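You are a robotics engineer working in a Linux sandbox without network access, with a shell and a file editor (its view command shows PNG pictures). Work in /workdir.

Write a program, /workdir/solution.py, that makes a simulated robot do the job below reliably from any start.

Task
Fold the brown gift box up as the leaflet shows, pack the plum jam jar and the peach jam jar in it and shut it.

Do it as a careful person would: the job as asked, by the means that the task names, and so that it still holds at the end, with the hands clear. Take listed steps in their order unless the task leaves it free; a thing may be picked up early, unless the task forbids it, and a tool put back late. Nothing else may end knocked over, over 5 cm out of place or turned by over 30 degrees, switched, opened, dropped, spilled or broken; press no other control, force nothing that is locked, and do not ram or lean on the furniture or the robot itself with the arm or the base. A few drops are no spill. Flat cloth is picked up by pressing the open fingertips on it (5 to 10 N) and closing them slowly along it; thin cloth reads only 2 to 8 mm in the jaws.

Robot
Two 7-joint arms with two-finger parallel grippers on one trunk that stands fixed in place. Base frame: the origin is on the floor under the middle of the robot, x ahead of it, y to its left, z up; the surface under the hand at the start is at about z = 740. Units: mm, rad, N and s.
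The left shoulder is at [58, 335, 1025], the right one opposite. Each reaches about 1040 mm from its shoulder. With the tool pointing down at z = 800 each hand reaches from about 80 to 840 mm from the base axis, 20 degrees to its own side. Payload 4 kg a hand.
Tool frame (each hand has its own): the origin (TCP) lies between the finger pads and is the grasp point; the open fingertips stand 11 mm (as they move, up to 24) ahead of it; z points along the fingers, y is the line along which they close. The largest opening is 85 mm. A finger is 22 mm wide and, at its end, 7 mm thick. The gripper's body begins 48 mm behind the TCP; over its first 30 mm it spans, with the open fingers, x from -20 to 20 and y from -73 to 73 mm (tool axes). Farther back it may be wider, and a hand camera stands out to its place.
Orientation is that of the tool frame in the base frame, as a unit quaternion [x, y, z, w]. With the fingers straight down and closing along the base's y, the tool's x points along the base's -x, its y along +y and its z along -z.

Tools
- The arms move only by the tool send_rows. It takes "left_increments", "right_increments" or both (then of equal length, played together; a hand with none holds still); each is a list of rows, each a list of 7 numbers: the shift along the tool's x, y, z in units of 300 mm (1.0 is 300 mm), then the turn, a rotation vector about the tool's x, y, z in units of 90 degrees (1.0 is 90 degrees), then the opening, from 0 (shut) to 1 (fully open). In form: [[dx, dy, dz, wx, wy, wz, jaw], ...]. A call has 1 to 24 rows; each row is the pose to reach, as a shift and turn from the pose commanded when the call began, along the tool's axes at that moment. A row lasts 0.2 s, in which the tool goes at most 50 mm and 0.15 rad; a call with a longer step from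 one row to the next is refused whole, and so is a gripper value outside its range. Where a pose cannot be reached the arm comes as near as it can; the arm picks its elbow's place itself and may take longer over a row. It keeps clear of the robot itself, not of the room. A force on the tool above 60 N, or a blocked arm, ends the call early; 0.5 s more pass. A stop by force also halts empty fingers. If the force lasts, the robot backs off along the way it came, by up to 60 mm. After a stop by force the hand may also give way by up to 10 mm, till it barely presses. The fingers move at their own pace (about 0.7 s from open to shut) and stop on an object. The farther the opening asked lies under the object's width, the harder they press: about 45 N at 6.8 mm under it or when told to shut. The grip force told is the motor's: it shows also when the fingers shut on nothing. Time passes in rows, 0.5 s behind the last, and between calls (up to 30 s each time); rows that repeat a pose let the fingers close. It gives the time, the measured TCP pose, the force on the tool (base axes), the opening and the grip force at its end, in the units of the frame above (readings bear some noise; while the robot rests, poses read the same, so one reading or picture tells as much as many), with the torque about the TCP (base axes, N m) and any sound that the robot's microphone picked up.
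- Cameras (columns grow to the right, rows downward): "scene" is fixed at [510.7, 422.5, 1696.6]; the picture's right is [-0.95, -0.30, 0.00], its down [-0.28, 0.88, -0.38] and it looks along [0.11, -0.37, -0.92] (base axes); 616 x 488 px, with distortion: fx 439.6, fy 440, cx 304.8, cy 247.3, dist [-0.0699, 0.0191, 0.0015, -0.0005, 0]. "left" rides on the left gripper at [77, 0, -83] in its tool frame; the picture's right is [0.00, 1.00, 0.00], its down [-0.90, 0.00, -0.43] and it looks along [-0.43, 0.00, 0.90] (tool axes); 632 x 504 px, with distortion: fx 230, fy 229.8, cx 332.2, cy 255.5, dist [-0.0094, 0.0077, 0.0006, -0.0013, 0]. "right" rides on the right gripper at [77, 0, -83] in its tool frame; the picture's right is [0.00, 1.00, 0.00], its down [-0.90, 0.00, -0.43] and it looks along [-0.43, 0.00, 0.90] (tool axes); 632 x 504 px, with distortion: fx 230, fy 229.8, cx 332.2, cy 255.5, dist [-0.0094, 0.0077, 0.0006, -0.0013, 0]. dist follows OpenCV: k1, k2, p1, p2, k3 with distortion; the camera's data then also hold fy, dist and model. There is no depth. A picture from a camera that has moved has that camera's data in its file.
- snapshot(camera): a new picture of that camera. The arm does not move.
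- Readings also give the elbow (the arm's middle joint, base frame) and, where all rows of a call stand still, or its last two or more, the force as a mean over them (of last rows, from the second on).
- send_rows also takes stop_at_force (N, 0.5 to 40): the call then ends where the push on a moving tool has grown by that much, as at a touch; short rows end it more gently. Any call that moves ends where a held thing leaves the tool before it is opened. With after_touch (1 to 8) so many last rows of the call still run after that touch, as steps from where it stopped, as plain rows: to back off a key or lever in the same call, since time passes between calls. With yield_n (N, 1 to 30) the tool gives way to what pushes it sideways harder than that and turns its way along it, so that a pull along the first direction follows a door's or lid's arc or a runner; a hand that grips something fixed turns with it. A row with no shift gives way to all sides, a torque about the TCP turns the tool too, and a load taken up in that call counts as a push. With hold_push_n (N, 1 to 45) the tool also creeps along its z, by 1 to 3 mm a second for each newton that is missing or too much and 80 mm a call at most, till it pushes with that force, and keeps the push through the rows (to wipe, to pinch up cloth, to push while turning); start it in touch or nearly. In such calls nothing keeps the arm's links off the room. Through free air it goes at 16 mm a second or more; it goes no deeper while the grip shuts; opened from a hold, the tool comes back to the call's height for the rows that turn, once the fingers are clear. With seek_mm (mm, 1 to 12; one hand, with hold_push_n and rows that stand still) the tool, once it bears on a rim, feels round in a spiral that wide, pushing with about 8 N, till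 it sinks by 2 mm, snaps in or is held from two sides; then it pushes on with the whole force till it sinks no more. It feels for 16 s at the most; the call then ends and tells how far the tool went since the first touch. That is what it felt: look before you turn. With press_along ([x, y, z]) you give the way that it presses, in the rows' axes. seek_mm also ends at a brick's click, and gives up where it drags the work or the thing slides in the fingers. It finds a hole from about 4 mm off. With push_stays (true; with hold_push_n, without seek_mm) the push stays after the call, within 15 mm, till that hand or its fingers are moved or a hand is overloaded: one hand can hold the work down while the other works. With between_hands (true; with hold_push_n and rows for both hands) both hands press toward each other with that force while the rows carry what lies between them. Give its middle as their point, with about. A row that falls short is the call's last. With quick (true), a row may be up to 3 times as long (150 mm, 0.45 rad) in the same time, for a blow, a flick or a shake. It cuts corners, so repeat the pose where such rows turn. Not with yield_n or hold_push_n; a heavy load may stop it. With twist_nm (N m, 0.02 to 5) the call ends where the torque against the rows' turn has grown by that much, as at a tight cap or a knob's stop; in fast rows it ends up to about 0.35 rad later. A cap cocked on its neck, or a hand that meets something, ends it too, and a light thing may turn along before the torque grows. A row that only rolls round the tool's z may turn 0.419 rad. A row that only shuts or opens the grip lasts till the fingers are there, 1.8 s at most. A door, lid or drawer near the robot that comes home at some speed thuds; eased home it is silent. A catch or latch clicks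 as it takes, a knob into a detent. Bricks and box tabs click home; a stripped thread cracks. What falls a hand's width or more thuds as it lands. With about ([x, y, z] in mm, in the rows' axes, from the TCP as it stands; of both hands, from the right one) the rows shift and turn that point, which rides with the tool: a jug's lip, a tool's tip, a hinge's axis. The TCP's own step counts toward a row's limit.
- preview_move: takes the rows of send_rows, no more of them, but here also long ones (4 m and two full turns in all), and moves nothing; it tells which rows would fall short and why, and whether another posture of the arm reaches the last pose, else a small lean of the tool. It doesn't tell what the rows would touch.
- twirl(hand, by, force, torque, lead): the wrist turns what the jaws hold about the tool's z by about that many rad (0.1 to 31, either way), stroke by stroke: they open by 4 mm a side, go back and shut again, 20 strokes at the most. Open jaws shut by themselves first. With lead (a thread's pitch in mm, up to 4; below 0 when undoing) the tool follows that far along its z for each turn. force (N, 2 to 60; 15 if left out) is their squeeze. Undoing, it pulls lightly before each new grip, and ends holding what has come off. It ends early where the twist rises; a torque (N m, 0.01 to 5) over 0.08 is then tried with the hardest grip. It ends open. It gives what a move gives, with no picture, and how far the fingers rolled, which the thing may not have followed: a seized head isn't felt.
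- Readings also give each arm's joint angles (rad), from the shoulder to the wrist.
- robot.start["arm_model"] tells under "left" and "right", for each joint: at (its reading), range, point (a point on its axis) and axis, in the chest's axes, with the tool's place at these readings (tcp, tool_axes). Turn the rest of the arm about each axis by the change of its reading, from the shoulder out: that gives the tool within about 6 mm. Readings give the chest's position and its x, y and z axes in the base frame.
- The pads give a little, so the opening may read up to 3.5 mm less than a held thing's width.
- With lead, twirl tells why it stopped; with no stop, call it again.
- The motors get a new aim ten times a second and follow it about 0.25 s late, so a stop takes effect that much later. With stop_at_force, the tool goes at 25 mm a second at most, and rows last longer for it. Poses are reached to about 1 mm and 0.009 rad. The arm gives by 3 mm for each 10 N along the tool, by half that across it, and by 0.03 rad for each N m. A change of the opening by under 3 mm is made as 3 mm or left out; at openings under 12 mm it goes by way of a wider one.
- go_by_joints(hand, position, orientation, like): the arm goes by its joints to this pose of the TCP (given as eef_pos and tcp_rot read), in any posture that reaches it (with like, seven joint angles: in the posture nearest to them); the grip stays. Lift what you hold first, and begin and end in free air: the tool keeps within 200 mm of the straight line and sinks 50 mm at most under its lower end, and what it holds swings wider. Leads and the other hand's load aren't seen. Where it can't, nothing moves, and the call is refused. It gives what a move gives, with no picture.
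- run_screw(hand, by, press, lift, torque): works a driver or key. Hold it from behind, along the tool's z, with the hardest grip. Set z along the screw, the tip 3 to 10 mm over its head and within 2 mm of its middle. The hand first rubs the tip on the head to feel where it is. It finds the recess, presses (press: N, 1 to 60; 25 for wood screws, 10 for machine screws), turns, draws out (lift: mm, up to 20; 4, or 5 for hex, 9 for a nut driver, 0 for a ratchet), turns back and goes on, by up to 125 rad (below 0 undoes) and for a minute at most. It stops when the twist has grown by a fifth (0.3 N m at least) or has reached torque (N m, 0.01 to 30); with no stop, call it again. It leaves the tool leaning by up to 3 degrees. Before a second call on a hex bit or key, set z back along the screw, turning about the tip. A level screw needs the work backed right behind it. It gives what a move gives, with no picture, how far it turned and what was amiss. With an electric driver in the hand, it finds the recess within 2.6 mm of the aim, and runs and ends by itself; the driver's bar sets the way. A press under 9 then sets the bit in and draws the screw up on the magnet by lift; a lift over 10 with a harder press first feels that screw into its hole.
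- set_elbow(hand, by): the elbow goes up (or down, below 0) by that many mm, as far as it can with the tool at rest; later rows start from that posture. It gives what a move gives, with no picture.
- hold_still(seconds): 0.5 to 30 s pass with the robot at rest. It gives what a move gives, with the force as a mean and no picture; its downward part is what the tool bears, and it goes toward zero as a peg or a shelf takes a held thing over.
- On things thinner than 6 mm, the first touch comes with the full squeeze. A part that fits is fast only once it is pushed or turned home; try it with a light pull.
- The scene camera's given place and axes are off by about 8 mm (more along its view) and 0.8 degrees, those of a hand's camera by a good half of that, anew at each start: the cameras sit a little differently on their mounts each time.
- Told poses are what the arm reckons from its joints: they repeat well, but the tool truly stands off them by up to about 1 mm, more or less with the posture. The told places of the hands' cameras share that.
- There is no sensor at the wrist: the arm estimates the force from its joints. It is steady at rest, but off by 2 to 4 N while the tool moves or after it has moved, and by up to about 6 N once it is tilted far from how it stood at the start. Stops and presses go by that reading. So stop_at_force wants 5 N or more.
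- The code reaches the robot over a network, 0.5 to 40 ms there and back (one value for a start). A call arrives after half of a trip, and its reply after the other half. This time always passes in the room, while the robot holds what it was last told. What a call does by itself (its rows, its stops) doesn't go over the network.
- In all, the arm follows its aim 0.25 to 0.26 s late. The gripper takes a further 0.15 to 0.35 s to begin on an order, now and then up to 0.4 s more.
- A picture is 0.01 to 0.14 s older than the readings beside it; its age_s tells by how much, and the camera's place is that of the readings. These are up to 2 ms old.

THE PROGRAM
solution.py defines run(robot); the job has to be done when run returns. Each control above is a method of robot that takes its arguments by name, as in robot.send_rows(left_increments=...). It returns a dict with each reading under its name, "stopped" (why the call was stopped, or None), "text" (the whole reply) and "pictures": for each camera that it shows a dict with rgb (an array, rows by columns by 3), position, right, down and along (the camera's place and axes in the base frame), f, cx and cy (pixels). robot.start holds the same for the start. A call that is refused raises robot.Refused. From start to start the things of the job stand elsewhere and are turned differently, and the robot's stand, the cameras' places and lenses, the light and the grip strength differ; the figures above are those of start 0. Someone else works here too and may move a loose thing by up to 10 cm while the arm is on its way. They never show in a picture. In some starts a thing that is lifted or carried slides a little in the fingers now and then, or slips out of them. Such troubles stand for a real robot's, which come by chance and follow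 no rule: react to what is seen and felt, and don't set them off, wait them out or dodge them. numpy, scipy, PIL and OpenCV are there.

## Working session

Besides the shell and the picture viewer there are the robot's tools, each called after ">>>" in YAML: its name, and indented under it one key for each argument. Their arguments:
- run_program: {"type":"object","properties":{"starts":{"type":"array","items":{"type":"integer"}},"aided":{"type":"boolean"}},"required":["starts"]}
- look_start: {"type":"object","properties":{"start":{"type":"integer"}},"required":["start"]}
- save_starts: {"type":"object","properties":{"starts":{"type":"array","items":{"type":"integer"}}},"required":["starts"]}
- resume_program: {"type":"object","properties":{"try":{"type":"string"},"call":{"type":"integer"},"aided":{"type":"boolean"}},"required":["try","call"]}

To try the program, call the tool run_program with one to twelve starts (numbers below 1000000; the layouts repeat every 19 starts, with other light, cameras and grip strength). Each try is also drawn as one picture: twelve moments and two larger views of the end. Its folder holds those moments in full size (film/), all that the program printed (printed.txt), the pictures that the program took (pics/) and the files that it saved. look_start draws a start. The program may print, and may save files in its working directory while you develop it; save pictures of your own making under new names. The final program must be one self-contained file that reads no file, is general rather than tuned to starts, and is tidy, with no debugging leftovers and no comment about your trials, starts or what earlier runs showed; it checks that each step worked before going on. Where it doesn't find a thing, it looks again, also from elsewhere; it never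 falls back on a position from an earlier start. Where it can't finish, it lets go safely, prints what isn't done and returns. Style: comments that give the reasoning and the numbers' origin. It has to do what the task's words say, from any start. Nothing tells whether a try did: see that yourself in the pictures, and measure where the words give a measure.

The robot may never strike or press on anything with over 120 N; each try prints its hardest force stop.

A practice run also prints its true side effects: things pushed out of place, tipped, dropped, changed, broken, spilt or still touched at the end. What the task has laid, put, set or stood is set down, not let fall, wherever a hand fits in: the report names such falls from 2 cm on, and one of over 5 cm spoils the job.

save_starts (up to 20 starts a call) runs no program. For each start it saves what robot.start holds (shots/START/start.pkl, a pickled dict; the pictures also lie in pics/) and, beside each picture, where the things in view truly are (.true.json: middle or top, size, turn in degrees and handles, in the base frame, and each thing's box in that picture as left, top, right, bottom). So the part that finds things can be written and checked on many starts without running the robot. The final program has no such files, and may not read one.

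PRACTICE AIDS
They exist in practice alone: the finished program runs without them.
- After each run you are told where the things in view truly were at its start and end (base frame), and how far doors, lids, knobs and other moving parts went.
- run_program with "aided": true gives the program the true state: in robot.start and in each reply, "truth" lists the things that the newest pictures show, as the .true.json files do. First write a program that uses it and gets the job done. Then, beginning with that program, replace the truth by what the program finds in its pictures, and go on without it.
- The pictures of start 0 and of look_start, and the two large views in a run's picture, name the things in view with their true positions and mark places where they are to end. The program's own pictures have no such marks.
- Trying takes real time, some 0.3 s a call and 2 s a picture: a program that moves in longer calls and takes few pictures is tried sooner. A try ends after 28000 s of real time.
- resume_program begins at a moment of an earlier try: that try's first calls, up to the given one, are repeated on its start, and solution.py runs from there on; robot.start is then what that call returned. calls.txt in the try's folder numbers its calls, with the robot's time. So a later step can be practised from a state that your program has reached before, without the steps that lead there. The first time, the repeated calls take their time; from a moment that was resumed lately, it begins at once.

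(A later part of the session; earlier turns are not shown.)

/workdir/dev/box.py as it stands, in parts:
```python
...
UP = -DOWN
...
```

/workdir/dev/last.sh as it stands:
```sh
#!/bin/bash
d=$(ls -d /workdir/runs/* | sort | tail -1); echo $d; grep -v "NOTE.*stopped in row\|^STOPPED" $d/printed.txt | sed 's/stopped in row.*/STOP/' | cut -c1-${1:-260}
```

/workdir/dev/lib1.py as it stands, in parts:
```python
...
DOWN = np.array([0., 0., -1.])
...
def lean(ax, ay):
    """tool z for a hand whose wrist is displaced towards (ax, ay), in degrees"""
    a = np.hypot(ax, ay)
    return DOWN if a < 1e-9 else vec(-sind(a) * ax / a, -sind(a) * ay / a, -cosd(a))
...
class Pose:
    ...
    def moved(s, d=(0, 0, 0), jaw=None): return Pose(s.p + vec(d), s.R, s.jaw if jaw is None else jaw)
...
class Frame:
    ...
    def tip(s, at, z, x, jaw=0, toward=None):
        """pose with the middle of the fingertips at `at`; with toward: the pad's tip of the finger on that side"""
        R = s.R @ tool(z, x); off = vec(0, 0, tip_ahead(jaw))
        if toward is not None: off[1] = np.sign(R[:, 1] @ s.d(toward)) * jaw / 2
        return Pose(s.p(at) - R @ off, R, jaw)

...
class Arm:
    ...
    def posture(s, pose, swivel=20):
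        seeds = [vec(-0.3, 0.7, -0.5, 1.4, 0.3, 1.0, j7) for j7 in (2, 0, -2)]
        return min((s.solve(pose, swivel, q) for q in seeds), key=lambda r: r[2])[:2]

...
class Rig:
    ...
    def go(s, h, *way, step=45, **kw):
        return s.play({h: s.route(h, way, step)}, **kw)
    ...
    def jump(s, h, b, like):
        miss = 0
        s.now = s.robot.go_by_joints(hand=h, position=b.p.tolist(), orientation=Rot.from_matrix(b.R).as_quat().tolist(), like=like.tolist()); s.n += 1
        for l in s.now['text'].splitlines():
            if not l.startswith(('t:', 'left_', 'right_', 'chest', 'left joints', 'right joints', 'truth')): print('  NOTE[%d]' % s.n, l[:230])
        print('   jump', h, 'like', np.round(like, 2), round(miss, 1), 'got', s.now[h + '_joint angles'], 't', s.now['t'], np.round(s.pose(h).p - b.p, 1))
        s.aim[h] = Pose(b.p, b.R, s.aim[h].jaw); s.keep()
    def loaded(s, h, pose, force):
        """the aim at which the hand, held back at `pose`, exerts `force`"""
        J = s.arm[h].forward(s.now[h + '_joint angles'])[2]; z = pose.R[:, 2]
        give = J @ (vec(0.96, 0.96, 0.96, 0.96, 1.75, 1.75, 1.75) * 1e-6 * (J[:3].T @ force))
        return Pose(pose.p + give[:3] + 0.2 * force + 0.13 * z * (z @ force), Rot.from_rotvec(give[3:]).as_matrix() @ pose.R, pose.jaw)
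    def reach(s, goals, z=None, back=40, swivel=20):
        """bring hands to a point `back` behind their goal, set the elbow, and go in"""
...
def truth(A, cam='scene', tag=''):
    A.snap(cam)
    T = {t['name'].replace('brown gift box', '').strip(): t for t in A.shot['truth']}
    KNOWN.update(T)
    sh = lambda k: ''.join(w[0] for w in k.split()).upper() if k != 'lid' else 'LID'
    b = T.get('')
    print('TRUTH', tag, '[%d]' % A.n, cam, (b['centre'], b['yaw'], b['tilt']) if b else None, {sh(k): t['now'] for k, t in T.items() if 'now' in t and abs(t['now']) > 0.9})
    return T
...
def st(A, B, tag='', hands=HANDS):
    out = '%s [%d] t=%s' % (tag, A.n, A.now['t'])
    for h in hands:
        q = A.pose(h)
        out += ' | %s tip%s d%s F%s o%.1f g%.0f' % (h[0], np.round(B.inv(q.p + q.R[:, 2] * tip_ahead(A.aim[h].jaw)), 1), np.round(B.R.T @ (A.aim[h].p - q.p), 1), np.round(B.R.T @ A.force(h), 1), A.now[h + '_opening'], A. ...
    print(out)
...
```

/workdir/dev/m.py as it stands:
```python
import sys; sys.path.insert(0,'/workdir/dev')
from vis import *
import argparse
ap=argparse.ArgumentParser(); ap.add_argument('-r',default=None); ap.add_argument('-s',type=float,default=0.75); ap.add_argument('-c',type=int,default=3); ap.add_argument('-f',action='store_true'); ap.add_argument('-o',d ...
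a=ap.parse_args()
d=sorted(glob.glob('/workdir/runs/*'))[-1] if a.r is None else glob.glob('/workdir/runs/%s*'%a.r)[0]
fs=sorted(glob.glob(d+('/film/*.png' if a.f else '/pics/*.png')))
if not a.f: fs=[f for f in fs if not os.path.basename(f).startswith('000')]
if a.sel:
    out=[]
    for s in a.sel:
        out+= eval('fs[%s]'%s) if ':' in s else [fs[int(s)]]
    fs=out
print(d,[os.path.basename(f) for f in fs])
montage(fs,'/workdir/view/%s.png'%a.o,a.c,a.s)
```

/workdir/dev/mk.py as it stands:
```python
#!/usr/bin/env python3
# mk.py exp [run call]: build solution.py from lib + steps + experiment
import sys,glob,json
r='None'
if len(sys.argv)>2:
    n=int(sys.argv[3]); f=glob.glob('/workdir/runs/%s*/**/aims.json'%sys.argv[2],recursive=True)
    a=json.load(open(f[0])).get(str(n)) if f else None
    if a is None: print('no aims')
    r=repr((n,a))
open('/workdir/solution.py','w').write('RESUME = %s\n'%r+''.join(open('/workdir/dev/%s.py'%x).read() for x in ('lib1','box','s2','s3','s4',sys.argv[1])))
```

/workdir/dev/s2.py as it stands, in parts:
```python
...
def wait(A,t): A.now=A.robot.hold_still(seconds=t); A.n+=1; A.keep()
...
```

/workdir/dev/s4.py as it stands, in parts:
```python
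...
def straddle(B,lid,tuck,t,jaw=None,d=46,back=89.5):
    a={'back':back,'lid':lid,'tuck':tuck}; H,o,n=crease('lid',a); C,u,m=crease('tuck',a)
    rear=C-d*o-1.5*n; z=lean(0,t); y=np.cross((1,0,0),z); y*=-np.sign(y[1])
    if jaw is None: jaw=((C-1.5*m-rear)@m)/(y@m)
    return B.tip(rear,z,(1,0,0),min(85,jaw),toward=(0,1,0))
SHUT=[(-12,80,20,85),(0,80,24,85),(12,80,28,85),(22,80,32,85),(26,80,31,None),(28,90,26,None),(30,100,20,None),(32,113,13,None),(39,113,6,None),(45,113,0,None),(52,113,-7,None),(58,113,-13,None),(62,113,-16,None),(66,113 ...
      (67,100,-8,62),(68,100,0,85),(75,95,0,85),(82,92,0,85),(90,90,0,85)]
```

```bash
cd /workdir; dev/last.sh 250 | head -24; python3 dev/m.py -s 0.7 -c 3 -- -9:
```

```text
/workdir/runs/034_start3
   from left [ 0.304  0.84   0.349  0.963  2.868 -1.73  -1.606] 0.0
   jump left like [-0.01  0.86 -0.42  0.95  0.2   1.71  1.22] 0 got [-0.019, 0.867, -0.442, 0.951, 0.216, 1.712, 1.204] t 499.2 [-0.2  0.5  0.4]
TRUTH  [233] right ([484.0, 235.0, 741.0], -91.0, 0) {'LID': 8.4, 'TF': 114.7, 'LLW': 89.1, 'BW': 91.0, 'RWT': 93.6, 'LWT': 92.7, 'RIW': 85.7, 'LBE': 89.5, 'ROW': 89.6, 'LIW': 86.7, 'FW': 90.4}
(22, 80, 32, 85) [234] t=502.7 | l tip[ -0.3  -1.6 142.2] d[ 0.3  0.1 -0.3] F[-1.9 -0.3  1.7] o85.1 g0
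TRUTH  [235] right ([484.0, 235.0, 741.0], -91.0, 0) {'TF': 84.0, 'LID': 1.3, 'LLW': 89.1, 'BW': 91.0, 'RWT': 93.6, 'LWT': 92.7, 'FW': 90.4, 'RIW': 85.7, 'ROW': 89.6, 'LIW': 86.7, 'LBE': 89.5}
(32, 113, 13, None) [237] t=505.9 | l tip[  0.1   1.2 121. ] d[-0.   0.6 -0.4] F[ 1.2 -1.4  3.3] o48.3 g1
TRUTH  [238] right ([467.0, 232.0, 741.0], -88.0, 0) {'TF': 129.2, 'LID': -4.4, 'LLW': 89.0, 'BW': 88.0, 'RWT': 93.6, 'LWT': 92.6, 'RIW': 85.8, 'LBE': 89.5, 'FW': 90.4, 'ROW': 89.6, 'LIW': 86.7}
(58, 113, -13, None) [239] t=508.9 | l tip[  0.3 -16.8  93.5] d[-0.3 -0.6 -1.8] F[-0.1  1.1  8.9] o48.6 g2
TRUTH  [240] right ([467.0, 232.0, 741.0], -88.0, 0) {'LID': 15.9, 'TF': 132.0, 'LLW': 89.0, 'BW': 91.2, 'RWT': 93.5, 'FW': 90.4, 'LWT': 92.6, 'RIW': 85.8, 'ROW': 89.6, 'LIW': 86.7, 'LOW': 89.6}
(66, 113, -16, None) [242] t=512.1 | l tip[  0.1 -20.6  89.4] d[-0.   0.3 -5.7] F[-2.1 -3.7 17. ] o46.7 g0
TRUTH  [243] right ([467.0, 232.0, 741.0], -88.0, 0) {'LID': 23.0, 'TF': 133.7, 'LLW': 89.0, 'BW': 90.8, 'RWT': 93.5, 'FW': 90.4, 'LWT': 92.6, 'RIW': 85.8, 'ROW': 89.6, 'LIW': 86.7, 'LOW': 89.6}
(68, 100, 0, 85) [244] t=513.8 | l tip[  0.3 -38.6  97.3] d[-0.2 -2.5 -9.1] F[-2.8 -3.3 21.6] o85.5 g0
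TRUTH  [245] right ([467.0, 232.0, 746.0], -89.0, 4) {'LID': 34.3, 'TF': 90.7, 'FW': 90.4, 'LLW': 89.0, 'RWT': 93.5, 'BW': 88.3, 'LWT': 92.6, 'RIW': 85.8, 'ROW': 89.6, 'LIW': 86.8, 'LOW': 89.6}
(90, 90, 0, 85) [246] t=515.7 | l tip[  0.6 -34.9  87.6] d[ -0.6 -10.5 -21. ] F[-5.3  0.6 41.8] o86.6 g1
TRUTH  [247] right ([468.0, 232.0, 752.0], -88.0, 11) {'LID': 49.6, 'TF': 86.6, 'FW': 90.7, 'BW': 88.3, 'LLW': 89.0, 'RWT': 93.5, 'RIW': 85.8, 'LWT': 92.6, 'ROW': 89.6, 'LIW': 86.8, 'LOW': 89.6}
press [249] t=520.3 | l tip[  0.9 -35.5  86.4] d[ -1.8 -12.6 -27.9] F[-5.2 -0.1 55.1] o87.0 g1
TRUTH  [250] right ([468.0, 232.0, 751.0], -88.0, 10) {'LID': 50.7, 'TF': 86.4, 'FW': 91.2, 'BW': 87.4, 'LLW': 89.0, 'RWT': 93.5, 'RIW': 85.8, 'LWT': 92.6, 'ROW': 89.6, 'LIW': 86.8, 'LOW': 89.6}
TRUTH  [252] right ([466.0, 233.0, 741.0], -89.0, 0) {'LID': 30.7, 'TF': 87.6, 'FW': 91.0, 'LLW': 89.0, 'RWT': 93.5, 'BW': 90.1, 'LWT': 92.6, 'RIW': 85.8, 'ROW': 89.6, 'LIW': 86.8, 'LOW': 89.6}
TRUTH  [255] right ([466.0, 233.0, 741.0], -89.0, 0) {'TF': 84.0, 'LID': 27.9, 'LLW': 89.0, 'RWT': 93.5, 'ROW': 89.6, 'RIW': 85.8, 'LWT': 92.6, 'FW': 90.9, 'BW': 90.1, 'LIW': 86.8, 'LOW': 89.6}
/workdir/runs/034_start3 ['286_right.png', '289_right.png', '292_right.png', '295_right.png', '297_right.png', '299_right.png', '302_right.png', '304_right.png', '307_right.png']
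```

View /workdir/view/a.png

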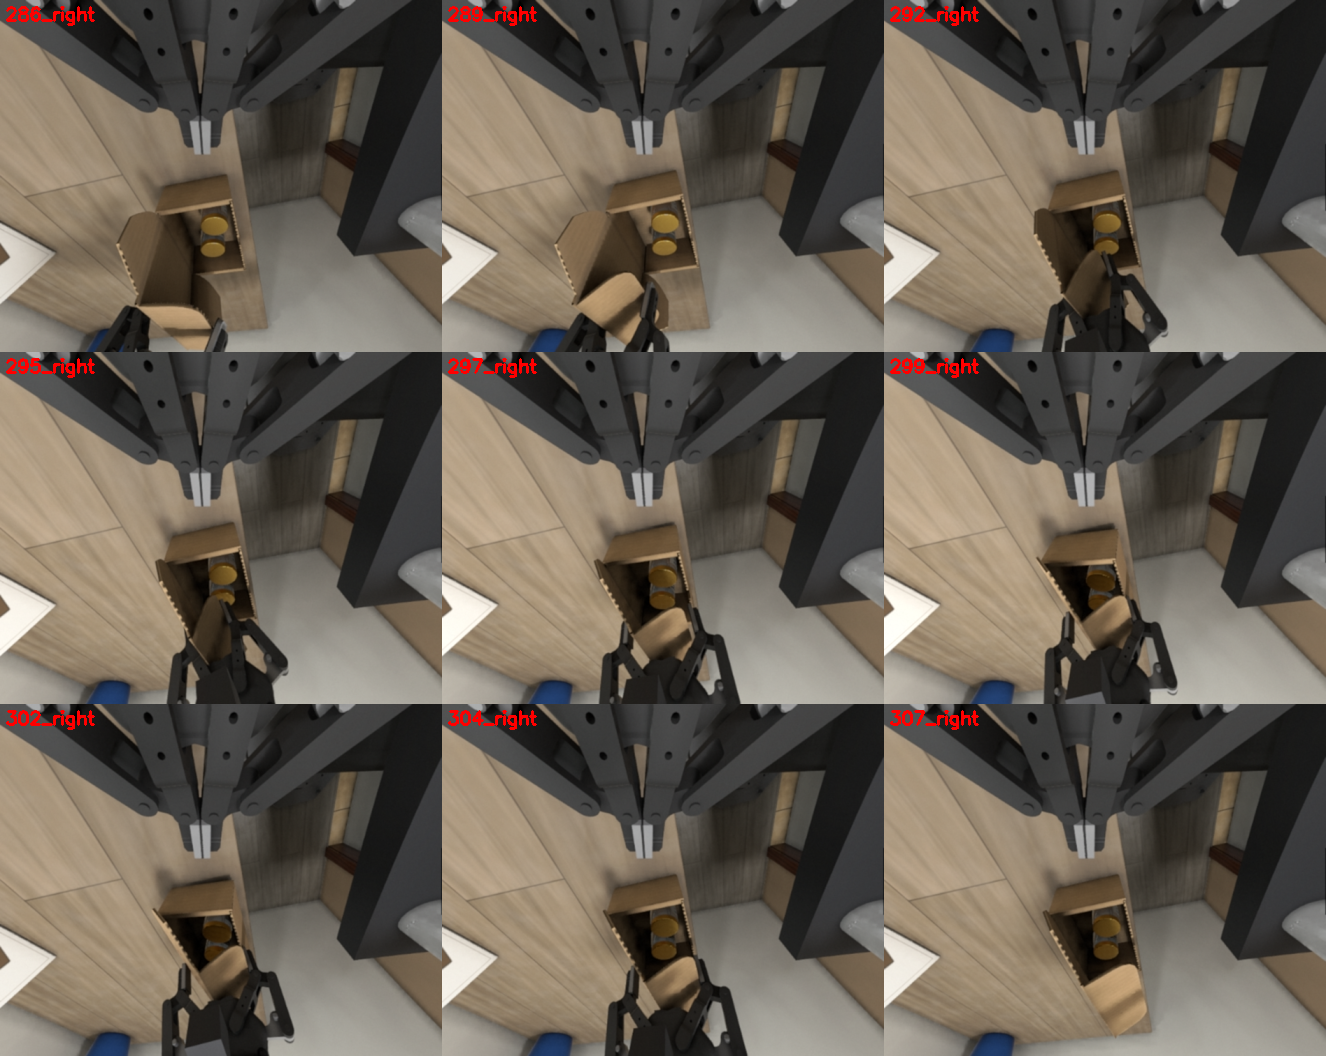

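```bash
cd /workdir; cat > dev/e19.py <<'E'
def run(robot):
    A=Rig(robot); B=Frame(506,229,-88.6); h='left'; P=[straddle(B,*r) for r in SHUT]
    V=B.tip((200,-50,70),lean(60,-12),UP)
    A.reach({'right':V},back=0,z=900)
    S=Pose((540,520,1010),P[0].R,85); A.go(h,Pose(S.p,A.aim[h].R,85)); A.jump(h,S,A.arm[h].posture(S)[0]); truth(A,'right')
    A.reach({h:P},back=70,z=1010); truth(A,'right')
    for a,b in ((1,4),(4,8),(8,12),(12,14),(14,16),(16,19)):
        A.go(h,*[q for q in P[a:b] for _ in range(2)],step=8); st(A,B,str(SHUT[b-1]),[h]); T=truth(A,'right')
        if abs(T['lid']['now']-SHUT[b-1][0])>15: return
    A.go(h,P[-1].moved((0,0,-3)),A.loaded(h,P[-1],DOWN*15)); wait(A,3); st(A,B,'press',[h]); truth(A,'right')
    A.go(h,P[-1],P[-1].moved((0,0,30)),step=6); truth(A,'right');  A.go(h,P[-1].moved((0,0,130))); wait(A,3); truth(A,'right')
E
python3 dev/mk.py e19 033 228
```

```text
(no output)
```

>>> resume_program:
  try: "033_start3"
  call: 228
  aided: true

```text
start 3: the program ran to its end; ended at 504 s after 9 calls; force stops 0; side effects: gift box lid is still touched; picture: runs/035_start3/film.png
truly, at the start (base frame, mm): brown gift box middle [572.0, 196.0, 741.0], turned -90.0 degrees; plum jam jar middle [549.0, -171.0, 763.0], turned -87.0 degrees; brown gift box inside top [576.0, 196.0, 743.0], turned -90.0 degrees; peach jam jar middle [636.0, -196.0, 763.0], turned -86.0 degrees; brown gift box left front ear middle [488.0, 310.0, 741.0], turned to -0.0 degrees (shut 90.0, open 0.0); brown gift box front wall middle [487.0, 197.0, 741.0], turned to 0.0 degrees (shut 90.0, open 0.0); brown gift box left outer wall middle [573.0, 321.0, 741.0], turned to -0.0 degrees (shut 90.0, open 0.0); brown gift box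 left wall top middle [573.0, 356.0, 741.0], turned to 0.0 degrees (shut 90.0, open 0.0); brown gift box left inner wall middle [573.0, 390.0, 741.0], turned to 0.0 degrees (shut 90.0, open 0.0); brown gift box right inner wall middle [571.0, 2.0, 741.0], turned to 0.0 degrees (shut 90.0, open 0.0); brown gift box right front ear middle [487.0, 83.0, 741.0], turned to -0.0 degrees (shut 90.0, open 0.0); brown gift box left back ear middle [657.0, 310.0, 741.0], turned to 0.0 degrees (shut 90.0, open 0.0); brown gift box back wall middle [658.0, 196.0, 741.0], turned to -0.0 degrees (shut 90.0, open 0.0); brown gift box right wall top middle [571.0, 36.0, 741.0], turned to 0.0 degrees (shut 90.0, open 0.0); brown gift box right outer wall middle [571.0, 71.0, 741.0], turned to -0.0 degrees (shut 90.0, open 0.0); brown gift box right back ear middle [656.0, 82.0, 741.0], turned to 0.0 degrees (shut 90.0, open 0.0)
truly, at the end (base frame, mm): brown gift box middle [489.0, 248.0, 741.0], turned -83.0 degrees; plum jam jar middle [483.0, 288.0, 766.0], turned -78.0 degrees; peach jam jar middle [477.0, 221.0, 766.0], turned -84.0 degrees; brown gift box tuck flap middle [502.0, 250.0, 911.0], turned to 78.7 degrees (shut 90.0, open 0.0); brown gift box lid middle [535.0, 254.0, 857.0], turned to 4.7 degrees (shut 90.0, open 0.0); brown gift box right lid wing middle [549.0, 150.0, 857.0], turned to -0.1 degrees (shut 90.0, open 0.0); brown gift box right wall top middle [500.0, 159.0, 804.0], turned to 93.6 degrees (shut 90.0, open 0.0); brown gift box left lid wing middle [502.0, 333.0, 854.0], turned to 89.0 degrees (shut 90.0, open 0.0); brown gift box back wall middle [542.0, 255.0, 773.0], turned to 91.2 degrees (shut 90.0, open 0.0); brown gift box right outer wall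 middle [501.0, 155.0, 773.0], turned to 89.6 degrees (shut 90.0, open 0.0); brown gift box front wall middle [435.0, 241.0, 773.0], turned to 90.4 degrees (shut 90.0, open 0.0); brown gift box left wall top middle [477.0, 338.0, 804.0], turned to 92.7 degrees (shut 90.0, open 0.0); brown gift box left inner wall middle [478.0, 334.0, 773.0], turned to 86.7 degrees (shut 90.0, open 0.0); brown gift box left back ear middle [506.0, 341.0, 771.0], turned to 89.5 degrees (shut 90.0, open 0.0); brown gift box left outer wall middle [477.0, 341.0, 773.0], turned to 89.6 degrees (shut 90.0, open 0.0)
truly, parts that move: brown gift box left front ear turns from 90 (shut) to 0 (open) degrees: -0 at the start, -0 to -0 on the way, -0 at the end; brown gift box front wall turns from 90 (shut) to 0 (open) degrees: 0 at the start, 0 to 90.4 on the way, 90.4 at the end; brown gift box left outer wall turns from 90 (shut) to 0 (open) degrees: -0 at the start, -0 to 89.6 on the way, 89.6 at the end; brown gift box left wall top turns from 90 (shut) to 0 (open) degrees: 0 at the start, 0 to 92.7 on the way, 92.7 at the end; brown gift box left inner wall turns from 90 (shut) to 0 (open) degrees: 0 at the start, 0 to 86.7 on the way, 86.7 at the end; brown gift box right inner wall turns from 90 (shut) to 0 (open) degrees: 0 at the start, 0 to 0 on the way, 0 at the end; brown gift box right front ear turns from 90 (shut) to 0 (open) degrees: -0 at the start, -0 to -0 on the way, -0 at the end; brown gift box left back ear turns from 90 (shut) to 0 (open) degrees: 0 at the start, 0 to 89.5 on the way, 89.5 at the end
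   jump left like [-0.46  0.84 -0.41  0.81  0.35  1.89  1.73] 0 got [-0.468, 0.84, -0.424, 0.806, 0.365, 1.888, 1.714] t 496.3 [ 0.5 -0.4  0.3]
TRUTH  [232] right ([511.0, 250.0, 741.0], -77.0, 0) {'RWT': 93.6, 'ROW': 89.6, 'FW': 90.4, 'LLW': 89.2, 'TF': 78.7, 'LWT': 92.7, 'BW': 89.9, 'LBE': 89.5, 'LOW': 89.6, 'LIW': 86.7}
TRUTH  [235] right ([511.0, 250.0, 741.0], -77.0, 0) {'TF': 78.7, 'RWT': 93.6, 'LLW': 89.2, 'BW': 89.9, 'ROW': 89.6, 'FW': 90.4, 'LWT': 92.7, 'LIW': 86.7, 'LBE': 89.5, 'LOW': 89.6}
(22, 80, 32, 85) [236] t=503.9 | l tip[  0.7  -1.9 141.5] d[-0.7  0.4  0.4] F[-0.4 -0.9  3.1] o85.1 g1
TRUTH  [237] right ([489.0, 248.0, 741.0], -83.0, 0) {'TF': 78.7, 'LID': 4.7, 'RWT': 93.6, 'LLW': 89.0, 'BW': 91.2, 'ROW': 89.6, 'FW': 90.4, 'LWT': 92.7, 'LIW': 86.7, 'LBE': 89.5, 'LOW': 89.6}
```

```bash
cd /workdir; dev/last.sh 170 | head -14; python3 dev/m.py -s 0.6 -c 3 -- -9:
```

```text
/workdir/runs/035_start3
   jump left like [-0.46  0.84 -0.41  0.81  0.35  1.89  1.73] 0 got [-0.468, 0.84, -0.424, 0.806, 0.365, 1.888, 1.714] t 496.3 [ 0.5 -0.4  0.3]
TRUTH  [232] right ([511.0, 250.0, 741.0], -77.0, 0) {'RWT': 93.6, 'ROW': 89.6, 'FW': 90.4, 'LLW': 89.2, 'TF': 78.7, 'LWT': 92.7, 'BW': 89.9, 'LBE': 89.5, 'LOW': 89.6, 'L
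TRUTH  [235] right ([511.0, 250.0, 741.0], -77.0, 0) {'TF': 78.7, 'RWT': 93.6, 'LLW': 89.2, 'BW': 89.9, 'ROW': 89.6, 'FW': 90.4, 'LWT': 92.7, 'LIW': 86.7, 'LBE': 89.5, 'L
(22, 80, 32, 85) [236] t=503.9 | l tip[  0.7  -1.9 141.5] d[-0.7  0.4  0.4] F[-0.4 -0.9  3.1] o85.1 g1
TRUTH  [237] right ([489.0, 248.0, 741.0], -83.0, 0) {'TF': 78.7, 'LID': 4.7, 'RWT': 93.6, 'LLW': 89.0, 'BW': 91.2, 'ROW': 89.6, 'FW': 90.4, 'LWT': 92.7, 'LIW': 86.7, 'LB
/workdir/runs/035_start3 ['279_right.png', '283_right.png', '287_right.png', '289_right.png']
```

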